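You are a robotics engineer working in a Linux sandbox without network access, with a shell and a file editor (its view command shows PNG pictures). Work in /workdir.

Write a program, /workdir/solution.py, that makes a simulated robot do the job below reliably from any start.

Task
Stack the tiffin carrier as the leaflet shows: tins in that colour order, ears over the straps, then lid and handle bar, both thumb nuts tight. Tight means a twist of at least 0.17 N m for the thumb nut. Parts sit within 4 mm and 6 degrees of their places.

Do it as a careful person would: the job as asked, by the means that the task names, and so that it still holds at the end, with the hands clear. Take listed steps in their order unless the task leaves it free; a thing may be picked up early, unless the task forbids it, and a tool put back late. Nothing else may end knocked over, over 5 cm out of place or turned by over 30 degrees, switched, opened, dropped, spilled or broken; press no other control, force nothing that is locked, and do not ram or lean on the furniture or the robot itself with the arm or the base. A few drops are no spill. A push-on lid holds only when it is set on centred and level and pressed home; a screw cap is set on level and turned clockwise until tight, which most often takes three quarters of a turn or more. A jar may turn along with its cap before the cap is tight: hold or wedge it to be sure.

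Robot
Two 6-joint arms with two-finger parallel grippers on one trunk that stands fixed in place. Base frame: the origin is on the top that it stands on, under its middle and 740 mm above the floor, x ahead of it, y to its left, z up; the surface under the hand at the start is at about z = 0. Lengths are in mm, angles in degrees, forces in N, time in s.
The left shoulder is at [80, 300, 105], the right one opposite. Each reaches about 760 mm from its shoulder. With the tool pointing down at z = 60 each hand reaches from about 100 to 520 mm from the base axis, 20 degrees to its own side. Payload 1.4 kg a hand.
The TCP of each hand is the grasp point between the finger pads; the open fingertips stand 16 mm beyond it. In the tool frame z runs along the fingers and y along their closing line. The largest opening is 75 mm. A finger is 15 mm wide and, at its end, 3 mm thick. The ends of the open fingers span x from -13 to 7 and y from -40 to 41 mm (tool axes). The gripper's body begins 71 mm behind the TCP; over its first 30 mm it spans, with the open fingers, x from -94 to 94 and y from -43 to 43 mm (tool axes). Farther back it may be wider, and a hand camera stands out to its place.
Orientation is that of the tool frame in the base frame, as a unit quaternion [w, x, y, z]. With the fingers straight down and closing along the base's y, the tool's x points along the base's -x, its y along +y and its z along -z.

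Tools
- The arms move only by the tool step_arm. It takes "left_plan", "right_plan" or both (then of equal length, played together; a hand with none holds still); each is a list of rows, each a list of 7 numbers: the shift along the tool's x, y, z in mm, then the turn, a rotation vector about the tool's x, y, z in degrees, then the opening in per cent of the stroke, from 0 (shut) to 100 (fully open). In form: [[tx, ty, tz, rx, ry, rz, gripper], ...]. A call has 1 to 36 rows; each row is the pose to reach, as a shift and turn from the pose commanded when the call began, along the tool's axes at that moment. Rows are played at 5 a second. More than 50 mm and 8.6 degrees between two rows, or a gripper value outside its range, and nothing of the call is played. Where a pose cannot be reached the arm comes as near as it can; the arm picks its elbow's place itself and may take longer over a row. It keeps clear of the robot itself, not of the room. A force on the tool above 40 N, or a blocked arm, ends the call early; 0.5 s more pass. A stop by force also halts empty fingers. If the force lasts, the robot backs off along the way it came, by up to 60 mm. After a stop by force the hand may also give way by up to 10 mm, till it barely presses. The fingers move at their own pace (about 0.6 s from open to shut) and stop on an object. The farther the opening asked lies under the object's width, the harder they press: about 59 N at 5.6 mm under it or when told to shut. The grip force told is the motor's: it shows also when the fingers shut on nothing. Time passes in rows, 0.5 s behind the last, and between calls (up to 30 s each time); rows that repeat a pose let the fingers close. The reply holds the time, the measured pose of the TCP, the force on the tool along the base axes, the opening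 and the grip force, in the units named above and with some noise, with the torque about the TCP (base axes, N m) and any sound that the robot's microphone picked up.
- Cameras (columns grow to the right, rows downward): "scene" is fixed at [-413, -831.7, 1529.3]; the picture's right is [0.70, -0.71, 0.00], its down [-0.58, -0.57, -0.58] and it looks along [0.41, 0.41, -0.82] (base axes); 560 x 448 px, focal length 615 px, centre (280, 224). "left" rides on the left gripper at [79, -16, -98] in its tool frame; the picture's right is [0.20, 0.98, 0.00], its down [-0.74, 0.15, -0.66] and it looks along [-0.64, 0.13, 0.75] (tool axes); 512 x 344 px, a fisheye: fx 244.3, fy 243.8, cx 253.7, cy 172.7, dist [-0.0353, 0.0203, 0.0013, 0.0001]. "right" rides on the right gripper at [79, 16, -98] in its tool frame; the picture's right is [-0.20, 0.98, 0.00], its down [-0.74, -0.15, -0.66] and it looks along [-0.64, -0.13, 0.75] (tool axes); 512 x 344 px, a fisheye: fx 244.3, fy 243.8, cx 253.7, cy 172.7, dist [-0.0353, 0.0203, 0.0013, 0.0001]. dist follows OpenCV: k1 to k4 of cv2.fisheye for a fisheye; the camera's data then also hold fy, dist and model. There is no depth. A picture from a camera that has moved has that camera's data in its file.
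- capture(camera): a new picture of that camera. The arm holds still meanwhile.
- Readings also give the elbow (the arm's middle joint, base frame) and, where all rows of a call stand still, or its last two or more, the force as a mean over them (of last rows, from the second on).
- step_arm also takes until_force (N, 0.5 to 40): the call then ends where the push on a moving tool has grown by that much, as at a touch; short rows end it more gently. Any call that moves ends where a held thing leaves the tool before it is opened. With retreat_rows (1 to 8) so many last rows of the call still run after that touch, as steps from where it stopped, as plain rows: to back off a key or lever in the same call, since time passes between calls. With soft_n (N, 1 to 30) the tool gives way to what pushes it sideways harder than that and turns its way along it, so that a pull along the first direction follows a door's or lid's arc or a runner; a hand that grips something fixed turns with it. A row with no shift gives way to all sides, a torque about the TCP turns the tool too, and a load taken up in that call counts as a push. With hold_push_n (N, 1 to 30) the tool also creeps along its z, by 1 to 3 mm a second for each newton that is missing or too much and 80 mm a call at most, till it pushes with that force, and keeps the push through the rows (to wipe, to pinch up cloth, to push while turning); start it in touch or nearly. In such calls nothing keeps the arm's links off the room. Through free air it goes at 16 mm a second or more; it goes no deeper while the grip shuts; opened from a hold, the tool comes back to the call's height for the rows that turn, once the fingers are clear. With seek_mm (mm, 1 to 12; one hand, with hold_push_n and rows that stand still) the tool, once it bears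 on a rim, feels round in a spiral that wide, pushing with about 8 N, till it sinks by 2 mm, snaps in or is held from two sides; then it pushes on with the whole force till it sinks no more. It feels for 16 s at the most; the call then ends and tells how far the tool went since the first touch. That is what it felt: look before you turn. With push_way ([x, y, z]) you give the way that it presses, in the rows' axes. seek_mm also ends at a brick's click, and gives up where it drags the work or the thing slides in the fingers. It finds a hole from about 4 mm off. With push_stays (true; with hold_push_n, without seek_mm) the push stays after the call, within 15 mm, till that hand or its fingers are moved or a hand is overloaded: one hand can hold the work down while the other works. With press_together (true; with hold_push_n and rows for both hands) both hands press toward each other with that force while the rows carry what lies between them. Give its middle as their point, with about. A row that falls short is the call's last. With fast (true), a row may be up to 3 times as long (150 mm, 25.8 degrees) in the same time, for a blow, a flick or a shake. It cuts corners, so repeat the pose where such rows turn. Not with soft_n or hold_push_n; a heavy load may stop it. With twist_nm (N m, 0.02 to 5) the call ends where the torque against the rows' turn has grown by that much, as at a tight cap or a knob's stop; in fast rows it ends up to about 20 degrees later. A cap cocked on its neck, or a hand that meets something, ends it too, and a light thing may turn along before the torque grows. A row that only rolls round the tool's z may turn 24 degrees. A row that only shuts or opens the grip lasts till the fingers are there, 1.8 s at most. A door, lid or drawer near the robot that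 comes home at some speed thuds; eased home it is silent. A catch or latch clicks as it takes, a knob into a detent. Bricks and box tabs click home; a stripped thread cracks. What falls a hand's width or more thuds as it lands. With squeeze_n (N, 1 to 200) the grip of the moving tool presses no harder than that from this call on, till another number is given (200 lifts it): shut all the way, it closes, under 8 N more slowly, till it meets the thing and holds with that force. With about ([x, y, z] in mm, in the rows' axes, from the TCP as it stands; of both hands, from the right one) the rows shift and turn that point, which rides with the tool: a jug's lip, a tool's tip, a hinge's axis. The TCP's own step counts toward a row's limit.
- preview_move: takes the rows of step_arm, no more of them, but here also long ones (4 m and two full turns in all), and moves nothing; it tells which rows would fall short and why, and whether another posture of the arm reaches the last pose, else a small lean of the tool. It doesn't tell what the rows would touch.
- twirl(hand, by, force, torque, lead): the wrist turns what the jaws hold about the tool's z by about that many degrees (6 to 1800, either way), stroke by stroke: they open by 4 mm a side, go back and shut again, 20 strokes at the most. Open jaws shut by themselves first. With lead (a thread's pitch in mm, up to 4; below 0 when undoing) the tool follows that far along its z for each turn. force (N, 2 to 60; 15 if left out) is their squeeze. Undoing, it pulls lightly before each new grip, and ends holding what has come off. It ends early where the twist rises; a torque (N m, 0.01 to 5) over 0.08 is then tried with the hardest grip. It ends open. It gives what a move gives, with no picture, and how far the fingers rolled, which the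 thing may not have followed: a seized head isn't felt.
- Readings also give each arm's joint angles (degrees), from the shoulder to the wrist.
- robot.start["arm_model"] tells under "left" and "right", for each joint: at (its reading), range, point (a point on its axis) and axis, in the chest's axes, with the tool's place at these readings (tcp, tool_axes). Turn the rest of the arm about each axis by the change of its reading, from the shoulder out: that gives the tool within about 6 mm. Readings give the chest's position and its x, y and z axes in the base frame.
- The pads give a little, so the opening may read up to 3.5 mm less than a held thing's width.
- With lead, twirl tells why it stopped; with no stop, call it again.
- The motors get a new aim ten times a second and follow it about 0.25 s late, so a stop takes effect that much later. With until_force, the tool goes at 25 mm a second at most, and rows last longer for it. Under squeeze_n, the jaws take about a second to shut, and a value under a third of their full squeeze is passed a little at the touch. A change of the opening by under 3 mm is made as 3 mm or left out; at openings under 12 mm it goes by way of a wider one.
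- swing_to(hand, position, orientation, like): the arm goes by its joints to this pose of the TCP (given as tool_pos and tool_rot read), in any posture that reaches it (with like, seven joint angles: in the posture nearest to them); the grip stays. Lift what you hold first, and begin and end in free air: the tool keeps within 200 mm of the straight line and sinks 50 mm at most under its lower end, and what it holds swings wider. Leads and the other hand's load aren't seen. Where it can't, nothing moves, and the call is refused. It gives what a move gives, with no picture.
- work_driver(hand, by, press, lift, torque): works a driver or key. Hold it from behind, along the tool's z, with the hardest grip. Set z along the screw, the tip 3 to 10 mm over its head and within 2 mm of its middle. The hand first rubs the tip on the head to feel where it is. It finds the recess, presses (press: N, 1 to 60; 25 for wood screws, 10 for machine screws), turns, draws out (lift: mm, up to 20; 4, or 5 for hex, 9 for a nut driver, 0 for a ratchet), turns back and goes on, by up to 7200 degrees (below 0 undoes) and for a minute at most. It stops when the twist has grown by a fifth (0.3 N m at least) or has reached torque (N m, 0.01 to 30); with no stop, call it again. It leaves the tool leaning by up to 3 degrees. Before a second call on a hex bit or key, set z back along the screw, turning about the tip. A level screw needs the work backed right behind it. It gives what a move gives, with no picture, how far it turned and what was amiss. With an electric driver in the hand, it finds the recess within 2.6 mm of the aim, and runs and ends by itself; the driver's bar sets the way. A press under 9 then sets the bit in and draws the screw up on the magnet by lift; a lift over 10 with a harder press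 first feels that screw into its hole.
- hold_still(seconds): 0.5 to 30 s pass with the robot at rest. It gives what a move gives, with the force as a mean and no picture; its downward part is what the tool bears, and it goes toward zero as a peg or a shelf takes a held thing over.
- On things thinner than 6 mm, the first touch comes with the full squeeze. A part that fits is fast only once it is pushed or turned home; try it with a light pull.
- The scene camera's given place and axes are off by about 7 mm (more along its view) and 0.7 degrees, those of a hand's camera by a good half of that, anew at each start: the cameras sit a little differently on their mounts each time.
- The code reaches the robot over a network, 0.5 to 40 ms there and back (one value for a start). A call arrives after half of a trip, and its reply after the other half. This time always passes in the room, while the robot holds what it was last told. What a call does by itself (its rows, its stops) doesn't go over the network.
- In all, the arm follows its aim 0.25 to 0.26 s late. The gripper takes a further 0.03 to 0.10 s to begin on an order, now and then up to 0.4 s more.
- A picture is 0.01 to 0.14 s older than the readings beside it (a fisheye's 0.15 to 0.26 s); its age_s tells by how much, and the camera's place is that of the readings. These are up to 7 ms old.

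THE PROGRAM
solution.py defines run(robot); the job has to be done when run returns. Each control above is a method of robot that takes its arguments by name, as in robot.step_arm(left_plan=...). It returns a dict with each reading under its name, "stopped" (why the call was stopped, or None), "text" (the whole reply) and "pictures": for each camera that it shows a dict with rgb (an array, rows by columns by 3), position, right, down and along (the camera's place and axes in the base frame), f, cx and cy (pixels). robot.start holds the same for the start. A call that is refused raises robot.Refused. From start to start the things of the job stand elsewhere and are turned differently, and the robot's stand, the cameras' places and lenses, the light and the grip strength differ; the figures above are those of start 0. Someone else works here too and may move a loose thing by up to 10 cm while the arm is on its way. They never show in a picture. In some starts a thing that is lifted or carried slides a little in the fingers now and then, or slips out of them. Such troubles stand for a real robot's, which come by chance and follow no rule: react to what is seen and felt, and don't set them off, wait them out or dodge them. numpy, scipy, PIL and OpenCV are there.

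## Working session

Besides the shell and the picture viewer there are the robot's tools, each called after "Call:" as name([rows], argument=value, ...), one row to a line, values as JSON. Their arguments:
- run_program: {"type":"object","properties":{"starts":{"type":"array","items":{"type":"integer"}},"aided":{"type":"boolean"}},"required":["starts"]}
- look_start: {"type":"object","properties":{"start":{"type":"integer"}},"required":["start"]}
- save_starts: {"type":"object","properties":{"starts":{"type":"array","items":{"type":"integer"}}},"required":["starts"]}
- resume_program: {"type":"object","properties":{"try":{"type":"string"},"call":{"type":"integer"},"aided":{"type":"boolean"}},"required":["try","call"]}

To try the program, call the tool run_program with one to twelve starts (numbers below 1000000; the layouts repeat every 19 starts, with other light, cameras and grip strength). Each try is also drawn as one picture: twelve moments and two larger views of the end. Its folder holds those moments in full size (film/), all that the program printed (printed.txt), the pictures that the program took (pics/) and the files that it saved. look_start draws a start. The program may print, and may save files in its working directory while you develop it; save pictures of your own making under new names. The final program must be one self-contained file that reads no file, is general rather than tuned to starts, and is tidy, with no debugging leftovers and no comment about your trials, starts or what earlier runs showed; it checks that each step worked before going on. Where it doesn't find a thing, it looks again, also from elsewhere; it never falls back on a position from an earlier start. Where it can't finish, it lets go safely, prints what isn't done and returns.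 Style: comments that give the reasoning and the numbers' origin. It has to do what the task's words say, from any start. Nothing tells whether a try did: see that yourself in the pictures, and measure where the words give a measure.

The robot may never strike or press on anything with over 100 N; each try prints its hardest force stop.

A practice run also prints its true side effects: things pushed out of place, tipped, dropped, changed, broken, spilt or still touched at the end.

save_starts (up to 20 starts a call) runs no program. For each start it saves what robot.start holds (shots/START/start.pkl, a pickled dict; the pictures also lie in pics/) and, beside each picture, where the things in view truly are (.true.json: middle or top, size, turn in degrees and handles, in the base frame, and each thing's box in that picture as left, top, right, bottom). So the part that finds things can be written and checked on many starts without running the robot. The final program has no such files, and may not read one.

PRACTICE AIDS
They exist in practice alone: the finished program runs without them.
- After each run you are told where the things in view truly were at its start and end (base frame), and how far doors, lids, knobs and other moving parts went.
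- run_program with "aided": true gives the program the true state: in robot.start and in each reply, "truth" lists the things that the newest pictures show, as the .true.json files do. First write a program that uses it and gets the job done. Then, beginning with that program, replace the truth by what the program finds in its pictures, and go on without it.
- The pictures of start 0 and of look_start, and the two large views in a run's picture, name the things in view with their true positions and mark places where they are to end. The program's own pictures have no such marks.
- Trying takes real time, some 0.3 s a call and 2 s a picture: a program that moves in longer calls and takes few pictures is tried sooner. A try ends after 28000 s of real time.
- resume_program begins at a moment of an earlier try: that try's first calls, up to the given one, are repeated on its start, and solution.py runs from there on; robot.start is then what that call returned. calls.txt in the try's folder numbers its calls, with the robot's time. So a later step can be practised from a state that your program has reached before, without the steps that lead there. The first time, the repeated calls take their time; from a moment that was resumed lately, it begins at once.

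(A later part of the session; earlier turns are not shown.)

```bash
cd /workdir; wc -l src/*.py; cat src/e_arm.py
```

```text
   207 src/a_core.py
   348 src/b_shapes.py
   131 src/c_view.py
   201 src/d_find.py
   298 src/e_arm.py
   283 src/f_world.py
   146 src/g_plan.py
   237 src/h_hand.py
   177 src/i_nut.py
   302 src/j_job.py
  2330 total


# ---------------------------------------------------------------- arms

OPEN = 75.0


class Setback(Exception):
    """A step did not work out; the message says how."""


class Halted(Setback):
    """A move ended early."""


class Body:
    """Something whose pose T, in the frame of its parent (None: the table's), is being estimated."""

    def __init__(self, parent, T):
        self.parent, self.T, self.at = parent, T, None

    def place(self):
        return self.T if self.parent is None else self.parent.place() @ self.T

    def middle(self):
        return self.place()[:3, 3]

    def twists(self):
        """How each of its unknowns moves it: shifts of the table's origin over turns, one column each."""
        return carry(self.place())

    def correct(self, step):
        self.T = self.T @ nudge(step)


def carry(T):
    """The matrix that restates a small nudge of T as a shift and turn in the frame that T is given in."""
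    R = T[:3, :3]
    return np.block([[R, np.radians(np.cross(T[:3, 3], R.T).T)], [np.zeros((3, 3)), R]])


@lru_cache(maxsize=None)
def hand_balls(opening, camera_side):
    """The fingers, the gripper's body, the wrist and the camera on its stalk, in the tool frame."""
    z, back, thick = np.array(FINGER[::-1], float).T
    balls = []
    for at in (14.8, 10, 4, -4, -14, -26, -38, -52):
        radius, rear = np.interp(at, z, thick) / 2, np.interp(at, z, back)
        across = np.linspace(rear + radius, FINGER_FRONT - radius, 4 if at > 0 else 5)
        balls.append(beads([[x, s * (opening / 2 + radius), at] for x in across for s in BOTH], radius))
    return np.vstack(balls + [beads([[x, y, -82] for x in (-76, -44, -11) for y in (-28, 0, 28)], 22),
                              beads([[-44, 0, -120], [-44, 0, -155]], 31),
                              beads([[x, camera_side * 16, -108] for x in range(15, 75, 12)], 7),
                              beads([[88, camera_side * 16, -108]], 19)])


class Arm(Body):
    """One arm: its motors, and what is known of how its true pose differs from the readings.

    Its unknowns are each joint's offset, its bend under weight, and its play at present. Its parent is its
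    stand, and its camera a body on it. All three are worked out from what the camera sees.
    """
    # Standard deviations: the offsets (degrees) follow from the 2 to 6 degrees that the tool may be off, the
    # bend (degrees per N m) and the play (degrees) are those of light geared joints.
    OFFSET = np.array([0.6, 0.6, 0.6, 3.0, 2.0, 4.0])
    BEND = np.array([0.0, 0.04, 0.07, 0.3, 0.5, 0.5])
    PLAY = np.array([0.11, 0.04, 0.05, 0.07, 0.09, 0.07])
    STIFFNESS = np.array([1.4, 1.4, 1.4, 0.17, 0.17, 0.17])  # N m for each degree that a joint is behind its aim
    LINK_BALLS = 14

    def __init__(self, robot, hand):
        self.robot, self.hand, self.chain = robot, hand, Chain(robot.start, hand)
        super().__init__(Body(None, pose(None, self.chain.base)), None)
        self.offset, self.bend, self.play = np.zeros(6), self.BEND.copy(), np.zeros(6)
        self.sent, self.in_step = read_pose(robot.start, hand), False
        self.q = self.chain.solve(self.sent)
        self.travelled, self.opening, self.width = np.zeros(6), OPEN, OPEN
        self.friction, self.sag = np.zeros(6), np.zeros(6)
        self.held, self.reply = None, robot.start
        self.reserved = []  # if any, the postures that the other arm has to leave free instead of the present one
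        self.lens = View(robot.start["pictures"][hand])
        self.camera = Body(self, inv(self.sent) @ self.lens.T)
        # The gripper is a neutral dark grey, so its colour in the picture is the camera's cast.
        whole = self.lens.free.copy()
        self.lens.mask_gripper(self.camera.T, OPEN)
        greys = self.lens.rgb[cv2.erode(whole - self.lens.free, np.ones((31, 31), np.uint8)) > 0] + 1
        self.gain = 1 / np.median(greys / greys.mean(1, keepdims=True), axis=0)

    # ---- where it truly is

    def bent(self, q):
        return q + self.offset + self.play + self.bend * self.chain.burden(q)

    def stand(self):
        return self.parent.T @ pose(None, -self.chain.base)

    def place(self, q=None):
        return self.stand() @ self.chain.forward(self.bent(self.q if q is None else q))

    def posture(self, T):
        """The motors' angles at which the tool truly is at T (one pose or many)."""
        q = self.chain.solve(inv(self.stand()) @ T)
        return 2 * q - self.bent(q - self.offset) - self.offset

    def twists(self):
        _, points, axes = self.chain.frames(self.bent(self.q))
        turns = carry(self.stand()) @ np.c_[np.radians(np.cross(points, axes)), axes].T
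        return np.hstack([turns, turns * self.chain.burden(self.q), turns])

    def correct(self, step):
        self.offset, self.bend, self.play = np.array([self.offset, self.bend, self.play]) + step.reshape(3, 6)

    def balls(self, q, opening):
        """Centres and radii of balls that fill the hand and, in the last LINK_BALLS, the links."""
        T, points, axes = self.chain.frames(self.bent(q))
        foot, shoulder, elbow, pitch, wrist, _ = np.moveaxis(points, -2, 0)
        links = [wrist + 55 * axes[..., 4, :], wrist, *np.linspace(pitch, elbow, 6),
                 *np.linspace(elbow, shoulder, 6)[1:], foot + 30 * UP]
        hand = hand_balls(round(opening), int(np.sign(self.camera.T[1, 3])))
        centres = np.concatenate([apply(T, hand[:, :3]), np.stack(links, -2)], -2)
        return apply(self.stand(), centres), np.r_[hand[:, 3], 36, 40, [45] * 11, 65]

    def hulls(self):
        """What of this arm may stand in the other camera's way."""
        return ([Hull(apply(self.place(), corners)) for corners in finger_hulls(self.width)]
                + [Solid(centre, [radius] * 3, True) for centre, radius in zip(*self.balls(self.q, self.width)) if radius > 15])

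    # ---- talking to the robot

    def note(self, reply):
        self.reply, self.width = reply, reply[self.hand + "_gripper_width"]
        q = self.chain.solve(read_pose(reply, self.hand))
        self.travelled += np.abs(q - self.q)
        self.q = q

    def picture(self):
        # A fisheye's picture is up to 0.26 s old, and the arm is 0.26 s late.
        self.note(self.robot.hold_still(seconds=0.5))
        view = View(self.robot.capture(camera=self.hand)["pictures"][self.hand], self.gain)
        view.mask_gripper(self.camera.T, self.width)
        return view

    def regain_step(self):
        """Rows count from the pose last commanded, which isn't told after a stop: command one anew."""
        self.sent = self.chain.forward(self.q + self.sag)
        x, y, z, w = Rotation.from_matrix(self.sent[:3, :3]).as_quat()
        try:
            self.note(self.robot.swing_to(hand=self.hand, position=self.sent[:3, 3].tolist(),
                                          orientation=[w, x, y, z], like=self.feels("joint angles").tolist()))
            self.in_step = not self.reply["stopped"]
        except self.robot.Refused:
            self.sent = self.chain.forward(self.q)

    def send(self, aims, opening=None, **options):
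        """Play motor angles as rows, splitting any step that is too long for one. True if all were played."""
        if not self.in_step:
            self.regain_step()
        self.opening = self.opening if opening is None else opening
        last, rows = self.chain.solve(self.sent), []
        for aim in aims:
            step = gap(*self.chain.forward(np.array([last, aim])))
            pieces = 1 + int(max(np.linalg.norm(step[:3]) / 47, np.linalg.norm(step[3:]) / 8.2))
            rows += list(np.linspace(last, aim, pieces + 1)[1:])
            last = aim
        for poses in np.array_split(self.chain.forward(np.array(rows)), 1 + (len(rows) - 1) // 36):
            plan = np.c_[gap(self.sent, poses), np.full(len(poses), 100 * self.opening / OPEN)].round(5)
            self.note(self.robot.step_arm(**{self.hand + "_plan": plan.tolist()}, **options))
            self.sent = poses[-1]
            if self.reply["stopped"] or any("out of reach" in key for key in self.reply):
                self.sent, self.in_step = read_pose(self.reply, self.hand), False
                return False
        return True

    def grip(self, opening, **options):
        self.opening = opening
        self.note(self.robot.step_arm(**{self.hand + "_plan": [[0] * 6 + [100 * opening / OPEN]] * 2}, **options))

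    def grips(self, shape):
        """Whether the fingers stand as far apart as on such a part. The pads give by up to 3.5 mm."""
        return max(shape.width - 4.5, 1) < self.width < shape.width + 6

    # ---- moving against friction

    def band(self, q):
        """How far (degrees) each joint stays behind its aim: friction, which grows with the load on it."""
        usual = np.array([0.3, 0.28, 0.58, 0.58, 0.5, 0.45]) + [0, 0.065, 0, 0, 0, 0] * np.abs(self.chain.burden(q))
        return usual + self.friction

    def lead(self, postures, ways, rate, **options):
        """Aim each joint ahead by its friction, and by its sag under the load; learn both from the miss, at this rate."""
        if not self.send(postures + self.sag + self.band(postures) * ways, **options):
            raise Halted("the %s arm stopped (%s)" % (self.hand, self.reply["stopped"] or "out of reach"))
        short = rate * np.clip(postures[-1] - self.q, -0.8, 0.8)
        self.friction = np.clip(self.friction + short * ways[-1], -0.2, 0.5)
        self.sag = np.clip(self.sag + short * bool(self.held), -1.2, 1.2)

    def follow(self, postures, free=True, **options):
        """Go through these postures. Unless it is in free air, a miss says nothing of the arm."""
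        way, ways = np.zeros(6), []
        for step in np.diff(postures, axis=0, prepend=[self.q]):
            way = np.clip(way + step / 0.15, -1, 1)
            ways.append(way)
        self.lead(postures, np.array(ways), 0.1 * free, **options)

    def line(self, goal, stride=8.0, start=None):
        """Postures that take the tool straight to a pose, so many mm a row."""
        start = self.place() if start is None else start
        step = gap(start, goal)
        count = 1 + int(max(np.linalg.norm(step[:3]) / stride, np.linalg.norm(step[3:]) / 4))
        postures = self.posture(start @ nudge(np.linspace(0, step, count + 1)[1:]))
        if self.chain.margin(postures).min() < 1:
            raise Setback("a straight move lies beyond the arm's reach")
        return postures

    def glide(self, goal, stride=8.0, **options):
        self.follow(self.line(goal, stride), **options)

    def settle(self, goal, tolerance):
        """Every call lands about 1 mm off, anew each time: call again until the readings say it is there."""
        for calls in range(12):
            miss = gap(self.place(), goal)
            if np.linalg.norm(miss[:3]) < tolerance and np.linalg.norm(miss[3:]) < 1.0:
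                break
            self.glide(goal, free=False)
        say("settle", calls, miss)  # dev

    # ---- finer than a call lands
    #
    # A joint that is aimed at where it stands stays there, as friction swallows the scatter of the call. So a held
    # part is first edged into place above its goal, and then lowered by the shoulder alone.

    def landing(self, goal, points):
        """Where the shoulder alone would bring these points of the held part, against the part being at goal.

        Returns the shoulder's angle to go; the misses that would be left, in goal's axes: of the points (mm), then of
        the part's tilt (degrees); and how each joint's degree changes them.
        """
        parts = inv(goal) @ self.place(self.q + 0.1 * np.vstack([np.zeros(6), np.eye(6)])) @ self.held.T
        off = np.concatenate([apply(parts, points) - points, np.degrees(parts[:, None, :3, 2] - UP)], axis=1)
        off[1:] = (off[1:] - off[0]) / 0.1
        shoulder = -off[:, :-1, 2].mean(1) / off[2, :-1, 2].mean()
        off = off + shoulder[:, None, None] * off[2]
        return shoulder[0], off[0], off[1:]

    def per_degree(self):
        """How far (mm) a degree of the shoulder lowers the hand."""
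        return -self.chain.jacobian(self.q)[2, 1]

    def above(self, T, height):
        """The pose from which the shoulder alone lowers the tool to T."""
        return self.place(self.posture(T) - np.eye(6)[1] * height / self.per_degree())

    def aim(self, goal, points, slack, hover):
        """Edge the held part, hovering so high, to where it would land within slack. Returns how far off it began."""
        scale = np.vstack([np.tile([*slack, 1.5], (len(points), 1)), [2.5] * 3])
        errors = []
        for _ in range(25):
            shoulder, miss, slopes = self.landing(goal, points)
            height = shoulder * self.per_degree()
            errors.append(np.linalg.norm(miss / scale, axis=1).max())
            if errors[-1] < 1 and abs(height - hover) < 3:
                break
            if len(errors) >= 8 and min(errors[-8:]) > 3:
                say("aim", np.round(errors, 1).tolist(), "h %.1f" % height)  # dev
                raise Setback("the %s is caught on something" % self.held.name)
            # The wrist's joints are the ones to use: their steps are the finest at the tool.
            A = (slopes / scale).reshape(6, -1)
            step = -np.linalg.solve(A @ A.T + 0.8 * np.diag([30, 1e3, 10, 1, 1, 1]), A @ (miss / scale).ravel())
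            step[1] = (height - hover) / self.per_degree() * (abs(height - hover) > 2)
            self.lead((self.q + step)[None], np.clip(step / 0.1, -1, 1)[None], 0.25)
        say("aim", np.round(errors, 1).tolist(), "h %.1f" % height)  # dev
        return errors[0] if len(errors) > 1 else 0.0

    def dip(self, depth):
        """Lower the hand by the shoulder alone, or raise it."""
        shoulder = np.eye(6)[1:2]
        self.lead(self.q + depth / self.per_degree() * shoulder * [[0.4], [0.75], [1]], np.sign(depth) * shoulder, 0)

    def can_glide(self, goal):
        return min(self.chain.margin(self.q), self.chain.margin(self.posture(goal))) > 2

    def rise(self, height, free=False):
        """Straight up; but by the shoulder alone where the tool can't keep its turn up there."""
        goal = raised(self.place(), height)
        if self.can_glide(goal):
            self.glide(goal, free=free)
        else:
            self.dip(-height)

    def press(self, force):
        """Push on what the fingertips touch with this force (N), by aiming each soft joint beyond where it stands."""
        step = np.degrees(self.chain.jacobian(self.q)[:3]).T @ force / 1000 / self.STIFFNESS
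        # Across the fingers the wrist gives 11 mm for each newton, and the hand would go that far if it slid off.
        step *= min(1, 65 / np.linalg.norm(self.chain.jacobian(self.q)[:3] @ step))
        self.follow(self.q + np.linspace(0, step, 7)[1:], free=False)

    def feels(self, reading):
        return np.array(self.reply[self.hand + "_" + reading])
```

```bash
cd /workdir; cat src/f_world.py src/g_plan.py
```

```text
# ---------------------------------------------------------------- what is where

NUDGED = spread_of(0.7, 0.05, 0.05, 0.5)  # how far a touch may shift the frame, which stands loose


class Part(Body):
    """A part of the job. It lies on the table, is held (parent: an arm) or is stacked (parent: the frame)."""

    def __init__(self, name, shape):
        super().__init__(None, None)
        self.name, self.shape = name, shape
        self.last_seen = np.array([340.0, 0.0, 0.0])  # where a search begins: at first, the middle of the table
        self.tints = {}  # colours seen so far, by swatch
        self.credit = 0  # rises with each sighting and falls with each miss; below zero its place is forgotten

    def place(self):
        if self.T is None:
            raise Setback("the %s isn't where it was" % self.name)
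        return super().place()

    def whereabouts(self):
        return self.last_seen if self.T is None else self.middle()

    def hue(self, swatch=0):
        """Its colour's direction away from grey, which paper and enamel share under any light."""
        colour = np.median(self.tints.get(swatch, [0 * UP]), axis=0)
        return unit(colour - colour.mean())


class World:
    """One Kalman filter over the poses of all parts and the errors of both arms and cameras.

    The readings are degrees off, but the same parts seen from several postures show by how much.
    """

    def __init__(self, robot):
        self.arms = [Arm(robot, "right"), Arm(robot, "left")]
        self.frame, self.lid, self.bar = Part("frame", FRAME), Part("lid", LID), Part("handle bar", BAR)
        self.tins = [Part("tin", TIN) for _ in range(3)]
        self.nuts = [Part("thumb nut", NUT) for _ in range(2)]
        self.leaflet = Part("leaflet", LEAFLET)
        self.parts = [*self.tins, self.lid, self.frame, self.leaflet, self.bar, *self.nuts]
        self.settling, self.view, self.seen = True, None, {}
        self.failed = []  # dev
        doubts = {part: np.zeros(6) for part in self.parts}
        for arm in self.arms:
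            doubts[arm.parent] = [6, 6, 6, 1, 1, 0.5]
            doubts[arm] = np.r_[Arm.OFFSET, 0.7 * Arm.BEND, Arm.PLAY]
            doubts[arm.camera] = [2.5, 2.5, 6, 0.3, 0.3, 0.3]
        self.bodies, first = list(doubts), 0
        for body, doubt in doubts.items():
            body.at, first = slice(first, first + len(doubt)), first + len(doubt)
        self.spread = np.diag(np.concatenate(list(doubts.values())) ** 2)

    def other(self, arm):
        return next(other for other in self.arms if other is not arm)

    def known(self):
        return [part for part in self.parts if part.T is not None]

    def solids(self, without=()):
        return [solid.moved(part.place()) for part in self.known() if part not in without for solid in part.shape.solids]

    def stack(self):
        return [part for part in self.parts if self.frame in (part, part.parent)]

    def shows_stack(self, seen):
        """A nut doesn't count, as the carrier may have swung about it."""
        return any(part in seen and part.shape is not NUT for part in self.stack())

    # ---- the filter

    def forget(self, part):
        part.last_seen, part.parent, part.T = part.whereabouts(), None, None
        self.spread[part.at], self.spread[:, part.at] = 0, 0

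    def assume(self, part, T, spread, parent=None):
        """Start anew on a part: it lies about at T."""
        self.forget(part)
        part.parent, part.T, part.credit = parent, T, 0
        self.loosen(part, spread)

    def hand_over(self, part, parent, spread):
        """From now on the part moves with this parent; spread is how far the change of hold may shift it."""
        change = np.eye(len(self.spread))
        change[part.at] = self.relation(parent, part)
        self.spread = change @ self.spread @ change.T
        part.parent, part.T = parent, part.place() if parent is None else inv(parent.place()) @ part.place()
        self.loosen(part, spread)
        for arm in self.arms:
            arm.held = next((part for part in self.parts if part.parent is arm), None)

    def loosen(self, part, spread):
        self.spread[part.at, part.at] += spread

    def shake(self, arm):
        """The joints' play is new after a move: the base joint's after half a degree, the others' later."""
        kept = np.exp(-arm.travelled / [0.5, 10, 10, 10, 3, 3] - 0.1)
        at = np.arange(arm.at.stop - 6, arm.at.stop)
        self.spread[at] *= kept[:, None]
        self.spread[:, at] *= kept
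        self.spread[at, at] += (1 - kept ** 2) * Arm.PLAY ** 2
        arm.play, arm.travelled = arm.play * kept, np.zeros(6)

    def relation(self, body, part):
        """How each unknown nudges the part as seen from the body."""
        slopes = np.zeros((6, len(self.spread)))
        for link, sign in ((part, 1), (body, -1)):
            while link is not None:
                slopes[:, link.at] += sign * link.twists()
                link = link.parent
        return carry(inv(part.place())) @ slopes

    def doubt(self, body, part):
        slopes = self.relation(body, part)
        return slopes @ self.spread @ slopes.T

    def fuse(self, arm, view, part, sighting):
        """Take a sighting into account. False, and nothing changes, if it is too far from what was expected."""
        seen = inv(view.T) @ sighting.T
        # Blur and shading shift neighbouring samples alike, so an outline is worth about 15 independent ones.
        weight = sighting.weight * min(1, 15 / sighting.found.sum())
        total, doubt = np.zeros(len(self.spread)), self.doubt(arm.camera, part)
        # A big correction is only as good as its straight-line estimate: to about a twentieth.
        floor = spread_of(0.08, 0.08, 0.05, 0.05) + 0.002 * doubt
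        if part.shape is NUT:
            # A third of a pixel in its size is 2 % of its range; and in the hand, each look repeats that error.
            vague = apply(inv(seen), 0 * UP) * (0.3 if part is arm.held else 0.02)
            floor[:3, :3] += np.outer(vague, vague)
            # On its stud it is seen from the side, where its top's two edges run together and belie its tilt.
            floor += spread_of(0, 0, 3 * (part.parent is self.frame), 0)
        for turn in range(3):
            slopes = self.relation(arm.camera, part)
            miss = gap(part.place(), arm.camera.place() @ seen) + sighting.pull + slopes @ total
            trust = np.linalg.solve(np.eye(6) + weight @ (slopes @ self.spread @ slopes.T + floor), weight)
            # Chance passes 35 with six unknowns about once in 200000 times.
            if turn == 0: sighting.surprise = miss @ trust @ miss  # dev
            if turn == 0 and miss @ trust @ miss > 35:
                return False
            gain = self.spread @ slopes.T @ trust
            step, total = gain @ miss - total, gain @ miss
            for body in self.bodies:
                if step[body.at].any():
                    body.correct(step[body.at])
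        self.spread -= gain @ slopes @ self.spread
        self.spread = (self.spread + self.spread.T) / 2
        view.T = arm.camera.place()
        return True

    # ---- looking

    def rough(self, arm):
        """Whether a joint's offset is still unknown to a degree or more."""
        return self.spread[arm.at, arm.at].diagonal().max() > 1

    def look(self, arm):
        """Take a picture and bring everything in it up to date. Returns the sightings by part."""
        view, seen, missed = arm.picture(), {}, []
        self.shake(arm)
        view.T, eye, hulls = arm.camera.place(), arm.camera.middle(), self.other(arm).hulls()
        # The dark rims and the green lid are found from far off their expected place, and so help with the rest.
        for part in sorted(self.known(), key=lambda p: (not p.shape.bold, np.linalg.norm(p.middle() - eye))):
            shape = part.shape
            if np.linalg.norm(part.middle() - eye) > shape.sight or (self.rough(arm) and not shape.bold):
                continue
            blockers = self.solids([part]) + [hull for hull in hulls if hull.hides(eye, part.middle(), 150)]
            on_stud = shape is NUT and part.parent is self.frame
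            lenient = on_stud or part.parent in self.arms
            sighting = fit_near(view, shape, part.place(), self.doubt(arm.camera, part), blockers, lenient)
            if sighting is None:
                continue
            enough = 0.85 if on_stud and not shape.likely(view, sighting) else shape.enough * (1 - 0.2 * lenient)
            if sighting.share > enough and self.accept(arm, view, part, sighting, seen):
                continue
            self.failed.append((part, sighting))  # dev
            if part.parent is None and sighting.count >= shape.plenty:
                missed.append(part)
        for shape in (TIN, LID, FRAME, LEAFLET, BAR, NUT):
            wanted = [part for part in self.parts if part.shape is shape and (part.T is None or part in missed)]
            if wanted and (shape.bold or not self.rough(arm)):
                self.search(arm, view, wanted, seen)
        for part in set(missed) - set(seen):
            part.credit -= 1
            if part.credit < 0 and not any(other.parent is part for other in self.parts):
                self.forget(part)
        self.view, self.seen = view, seen
        return seen

    def accept(self, arm, view, part, sighting, seen):
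        """Fuse a sighting; where it doesn't suit the part's last place, the part has moved, or the frame with it."""
        way, before = np.linalg.norm(gap(part.place(), sighting.T)[:3]), self.spread.copy()
        mover = self.frame if part.parent is self.frame else part
        if mover is arm.held or mover.shape is NUT:
            moved = spread_of(2 + way, 2 + way, 5 + way, 3)
        else:
            moved = spread_of(2 + way, *((0, 0) if mover.shape.grounded else (way / 5, way / 10)), 2 + way)
        for loose in (0, 1):
            self.loosen(mover, loose * moved)
            self.loosen(part, loose * spread_of(0.5, 0.5, 0.3, 0.3))
            if self.fuse(arm, view, part, sighting):
                seen[part] = sighting
                sighting.moved = loose  # dev
                part.credit = min(part.credit + 1, 3)
                self.sample_colours(view, part)
                return True
        self.spread = before
        return False

    def sample_colours(self, view, part):
        T, eye = part.place(), view.T[:3, 3]
        for index, points in enumerate(part.shape.swatches(apply(inv(T), eye))):
            for solid in self.solids([part]):
                points = points[~solid.hides(eye, apply(T, points), 3)]
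            for colour in view.patch(T, points):
                part.tints.setdefault(index, []).append(colour)

    def search(self, arm, view, wanted, seen):
        """Search the whole picture for parts of one shape that are unknown or not where they were."""
        shape, eye = wanted[0].shape, view.T[:3, 3]
        middle = eye + 170 * unit(view.T[:3, 2] * [1, 1, 0])
        if shape is LEAFLET:
            peaks = leaflet_peaks(view)
        elif shape is NUT:
            peaks = brass_peaks(view)
        else:
            # Until the arm's errors are known, the table may seem to lie 25 mm higher or lower.
            levels = (-20, 5, 30) if self.rough(arm) else (0,) if shape.grounded else (BOARD,)
            peaks = distinct([peak for level in levels for peak in outline_peaks(view, shape, level, middle, 260, 8)], 8)
        for score, T in peaks:
            others = [part for part in self.known() if part not in wanted]
            blockers = self.solids(wanted)
            if score < 0.25 or np.linalg.norm(T[:3, 3] - eye) > shape.sight:
                continue
            if any(part.shape is shape and apart(part.middle(), T[:3, 3]) < shape.room for part in others):
                continue
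            sighting = work_out(view, shape, T, blockers)
            if sighting.count < shape.plenty or sighting.share < shape.enough + 0.1 or not shape.likely(view, sighting):
                continue
            part = min(wanted, key=lambda p: min(apart(p.whereabouts(), sighting.T[:3, 3]), 130 + (p.T is not None)))
            if part.T is not None and apart(part.middle(), sighting.T[:3, 3]) > 130:
                continue
            self.adopt(arm, view, part, sighting, seen)
            wanted = [other for other in wanted if other is not part]
            if not wanted:
                return

    def adopt(self, arm, view, part, sighting, seen):
        """Take a sighting from a search as this part."""
        if part.T is not None and part.shape is not NUT:
            # It may be where it was, and the camera elsewhere than thought. Of its like turns, take the nearest.
            turn = heading((inv(sighting.T) @ part.place())[:3, 0])
            sighting.turn(turn if part.shape.round else 180.0 * round(turn / 180))
            if self.accept(arm, view, part, sighting, seen):
                return
        (x, y, _), yaw = sighting.T[:3, 3], heading(sighting.T[:3, 0])
        if part.shape.grounded:
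            self.assume(part, upright([x, y, 0], yaw), spread_of(60, 0.5, 0.1, 20))
        elif self.settling and part.shape.bold:
            # That the first parts seen stand level on their boards is what tells which way is up.
            self.assume(part, upright([x, y, BOARD], yaw), spread_of(60, 3, 0.1, 20))
        else:
            self.assume(part, sighting.T, spread_of(8, 8, 20, 0.1 if part.shape.round else 20))
        part.tints = {}
        self.accept(arm, view, part, sighting, seen)

    def search_stack(self):
        """Search the last picture for the loaded frame: its top part tells where it is, the rest how it is turned."""
        view, frame, stack = self.view, self.frame, self.stack()
        top = max(stack, key=lambda part: (part.shape.bold, part.middle()[2]))

        def match(T):
            frame.T = T
            return sum((view.rate(*in_view(view, part.shape, part.place(), self.solids([part])), 2.0) - 0.3).sum()
                       for part in stack)

        for _, T in outline_peaks(view, top.shape, top.middle()[2], top.middle(), 130, 3):
            sighting = Sighting(view, top.shape, T, spread_of(10, 2, 1, 0.1), (), (8, 5, 3, 2))
            if sighting.share > 0.5 and top.shape.likely(view, sighting):
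                moved = shifted(frame.T, (sighting.T[:3, 3] - top.middle()) * LEVEL)
                frame.T = max(moved @ upright(0 * UP, np.arange(-90, 90, 2.0)), key=match)
                return self.loosen(frame, spread_of(4, 0.5, 0.1, 6))


# ---------------------------------------------------------------- planning

# The camera mast between the arms, which leans back, and the wall right behind the leaflet's stand.
FIXTURES = [drum(55, 0, 200), drum(70, 200, 600, -70), Solid([1670, 0, 0], [1000] * 3)]
# All that the two tall things may take up, as long as they haven't been seen.
UNSEEN = {"frame": block(130, 900, 900, 0, 180),
          "leaflet": block(0, LEAFLET.HIGH, 900, -100, 0).moved(upright([465, 0, 0]) @ LEAFLET.SHEET)}


class Planner:
    """Finds postures and ways for the arms that keep clear of everything known."""

    def __init__(self, world):
        self.world, self.free_left = world, 490.0

    def side_wall(self):
        """The table stands in a corner. Its left wall is half a metre off at least, and a hand's length past any part."""
        lying = [part.middle()[1] + 170 for part in self.world.known() if part.parent is None]
        self.free_left = max([self.free_left, *lying])
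        return Solid([0, self.free_left + 1000, 0], [1000] * 3)

    def room(self, arm, q, opening=None, without=(), floor=BOARD):
        """The least distance (mm) from the arm and what it holds to anything else, for each of the postures q."""
        centres, radii = arm.balls(q, arm.width if opening is None else opening)
        hand, links = slice(None, -Arm.LINK_BALLS), slice(-6, None)
        own = np.linalg.norm(centres[:, hand, None] - centres[:, None, links], axis=-1)
        least = (own - radii[hand, None] - radii[links]).min((1, 2)) + 10
        centres, radii = centres[:, :-3], radii[:-3]
        if arm.held and arm.held not in without:
            load = arm.held.shape.balls
            centres = np.concatenate([centres, apply(arm.place(q) @ arm.held.T, load[:, :3])], 1)
            radii = np.r_[radii, load[:, 3]]
        # The fingertips have to come nearer to the table than anything else.
        free = centres[..., 2] - floor + 12 * (radii < 3)
        unseen = [UNSEEN[part.name] for part in self.world.parts if part.T is None and part.name in UNSEEN]
        for solid in self.world.solids([arm.held, *without]) + FIXTURES + unseen + [self.side_wall()]:
            free = np.minimum(free, solid.distance(centres))
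        other = self.world.other(arm)
        middles, sizes = other.balls(np.array(other.reserved or [other.q]), other.width)
        for size in set(np.ceil(sizes / 6) * 6):
            balls = KDTree(middles[:, np.ceil(sizes / 6) * 6 == size].reshape(-1, 3))
            free = np.minimum(free, balls.query(centres, distance_upper_bound=size + 100)[0] - size - 12)
        return np.minimum(least, (free - radii).min(1))

    def route(self, arm, goal, opening):
        """Postures, one a row, of a curve to the goal that rises as far as it has to."""
        def room(q):
            # The fingers open or close on the way. Cloth and other things that aren't part of the job are up to 60 mm high.
            return np.min([self.room(arm, q, width, floor=55) for width in {None, opening}], axis=0)

        ends = np.array([arm.q, goal])
        rises = [np.linalg.pinv(arm.chain.jacobian(q)[:3]) @ UP for q in ends]
        s, at_ends = np.linspace(0, 1, 41)[:, None], room(ends)
        for attempt, height in enumerate([0, 40, 90, 160, 250, 350] + list(CHANCE.uniform(30, 400, 60))):
            pulls = ends + height * np.array(rises) * (CHANCE.uniform(0.2, 1.2, (2, 1)) if attempt > 5 else 1)
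            via = pulls.mean(0) + (CHANCE.normal(0, 30, 6) if attempt > 5 else 0)
            corners = (ends[0], pulls[0], via, pulls[1], ends[1])
            path = sum(k * s ** i * (1 - s) ** (4 - i) * q for i, (k, q) in enumerate(zip((1, 4, 6, 4, 1), corners)))
            if arm.chain.margin(path).min() < min(2, arm.chain.margin(ends).min() - 0.01):
                continue
            poses = arm.chain.forward(path)
            steps = gap(poses[:-1], poses[1:])
            shift, turn = np.linalg.norm(steps[:, :3], axis=1), np.linalg.norm(steps[:, 3:], axis=1)
            gone = np.r_[0, np.cumsum(shift)]
            needed = np.minimum(np.minimum(at_ends[0] + 0.15 * gone, at_ends[1] + 0.15 * (gone[-1] - gone)), 22) - 2
            if (room(path) >= needed).all():
                # Rows of 40 mm or 7.5 degrees, shorter at both ends so that nothing is jerked.
                effort = np.r_[0, np.cumsum(np.maximum(shift / 40, turn / 7.5))]
                rows = np.arange(int(effort[-1]) + 3)
                pace = np.cumsum(np.minimum(0.35 + 0.4 * np.minimum(rows, rows[::-1]), 1))
                return np.array([np.interp(pace / pace[-1] * effort[-1], effort, joint) for joint in path.T]).T
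        return None

    def travel(self, arm, goal, opening=None):
        """Move through free air to a posture."""
        path = self.route(arm, goal, opening)
        if path is None:
            raise Setback("there is no clear way for the %s arm" % arm.hand)
        arm.follow(path, opening=opening)

    def park(self, arm):
        """High up and turned outward, where the other arm has the table to itself."""
        outward = 15 if arm.hand == "left" else -40
        goal = arm.posture(pose(tool_axes(outward, 45), arm.chain.base + 270 * flat(outward) + 300 * UP))
        if np.abs(goal - arm.q).max() > 10:
            self.travel(arm, goal)

    def vantages(self, arm, points, near, far, steepness=35.0, without=()):
        """Postures, with open fingers, from which the camera sees all these points; and the camera's places."""
        count, points = 12000, np.atleast_2d(points)
        axes = tool_axes(*CHANCE.uniform([-180, -35, -35], [180, 60, 35], (count, 3)).T)
        # The line of sight in the camera's frame: within 25 degrees of the middle, on the side away from the hand.
        rays = unit(np.c_[CHANCE.uniform([-0.45, -0.45], [0.45, 0.1], (count, 2)), np.ones(count)])
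        ahead = apply(arm.camera.T, rays * CHANCE.uniform(near, far, (count, 1)))
        tools = pose(axes, points.mean(0) - (axes @ ahead[..., None])[..., 0])
        q, cameras = arm.posture(tools), tools @ arm.camera.T
        eyes = cameras[:, :3, 3]
        good = (arm.chain.margin(q) > 4) & (np.abs(q[:, 4]) < 60) & (np.abs(q[:, 0]) < 100)
        good &= unit(eyes - points.mean(0))[:, 2] > np.sin(np.radians(steepness))
        good &= arm.lens.shows(arm.lens.pixels(apply(inv(cameras), points))).all(1)
        good[np.flatnonzero(good)[1500:]] = False
        for solid in self.world.solids(without) + self.world.other(arm).hulls():
            for point in points[::1 + len(points) // 12]:
                good[good] = ~solid.hides(point, eyes[good], 0)
        good[np.flatnonzero(good)[500:]] = False
        if good.any():
            good[good] = self.room(arm, q[good], OPEN, floor=40) > 22
        return q[good], eyes[good]

    def view(self, arm, points, near, far, earlier=(), across=40, **options):
        """Go to where the camera sees these points, if it can be so many degrees across the earlier views, and look."""
        middle = np.atleast_2d(points).mean(0)
        for widened in (1, 1.35, 1.8):
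            q, eyes = self.vantages(arm, points, near, widened * far, **options)
            alike = np.abs(unit(eyes - middle) @ unit(np.reshape(earlier, (-1, 3)) - middle).T).max(1, initial=0)
            novelty = np.minimum(np.degrees(np.arccos(np.minimum(alike, 1))), across)
            for goal in q[np.argsort(np.abs(q - arm.q).max(1) - 8 * novelty)[:6]]:
                path = self.route(arm, goal, OPEN)
                if path is not None:
                    arm.follow(path, opening=OPEN)
                    return self.world.look(arm)
        say("NO VANTAGE", arm.hand, middle, len(q))  # dev
        return {}

    def behind_handle(self, arm, point, tools):
        """For each of the tool's poses, whether the handle would hide a nut at this point from the hand's camera."""
        eyes, bar = (tools @ arm.camera.T)[:, :3, 3], self.world.bar.place()
        return np.any([solid.moved(bar).hides(point, eyes, NUT.RIM + 2) for solid in BAR.solids[1:]], axis=0)

    def best(self, arm, stations, cost, opening, without):
        """The index of the best of many plans, or None. Each station holds one tool pose for each plan."""
        q = arm.posture(np.array(stations))
        margin = arm.chain.margin(q).min(0)
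        # Near a joint's limit nothing is left to correct with, and with the wrist far over the joints line up.
        merit = np.minimum(margin, 12) - cost - np.nan_to_num(np.abs(q[..., 4]).max(0) / 25) ** 2
        able = np.flatnonzero((margin > 4) & np.isfinite(cost))
        able = able[np.argsort(-merit[able])]
        for batch in np.array_split(able, 1 + len(able) // 250) if len(able) else ():
            room = np.min([self.room(arm, station[batch], opening, without) for station in q], axis=0)
            if room.max() > 3:
                chosen = np.argmax(np.where(room > 3, merit[batch] + 1.5 * np.minimum(room, 12), -np.inf))
                say("best", arm.hand[0], len(able), "room %.1f margin %.1f cost %.1f" % (room[chosen], margin[batch[chosen]], cost[batch[chosen]]), q[-1, batch[chosen]].round())  # dev
                return batch[chosen]
        return None
```

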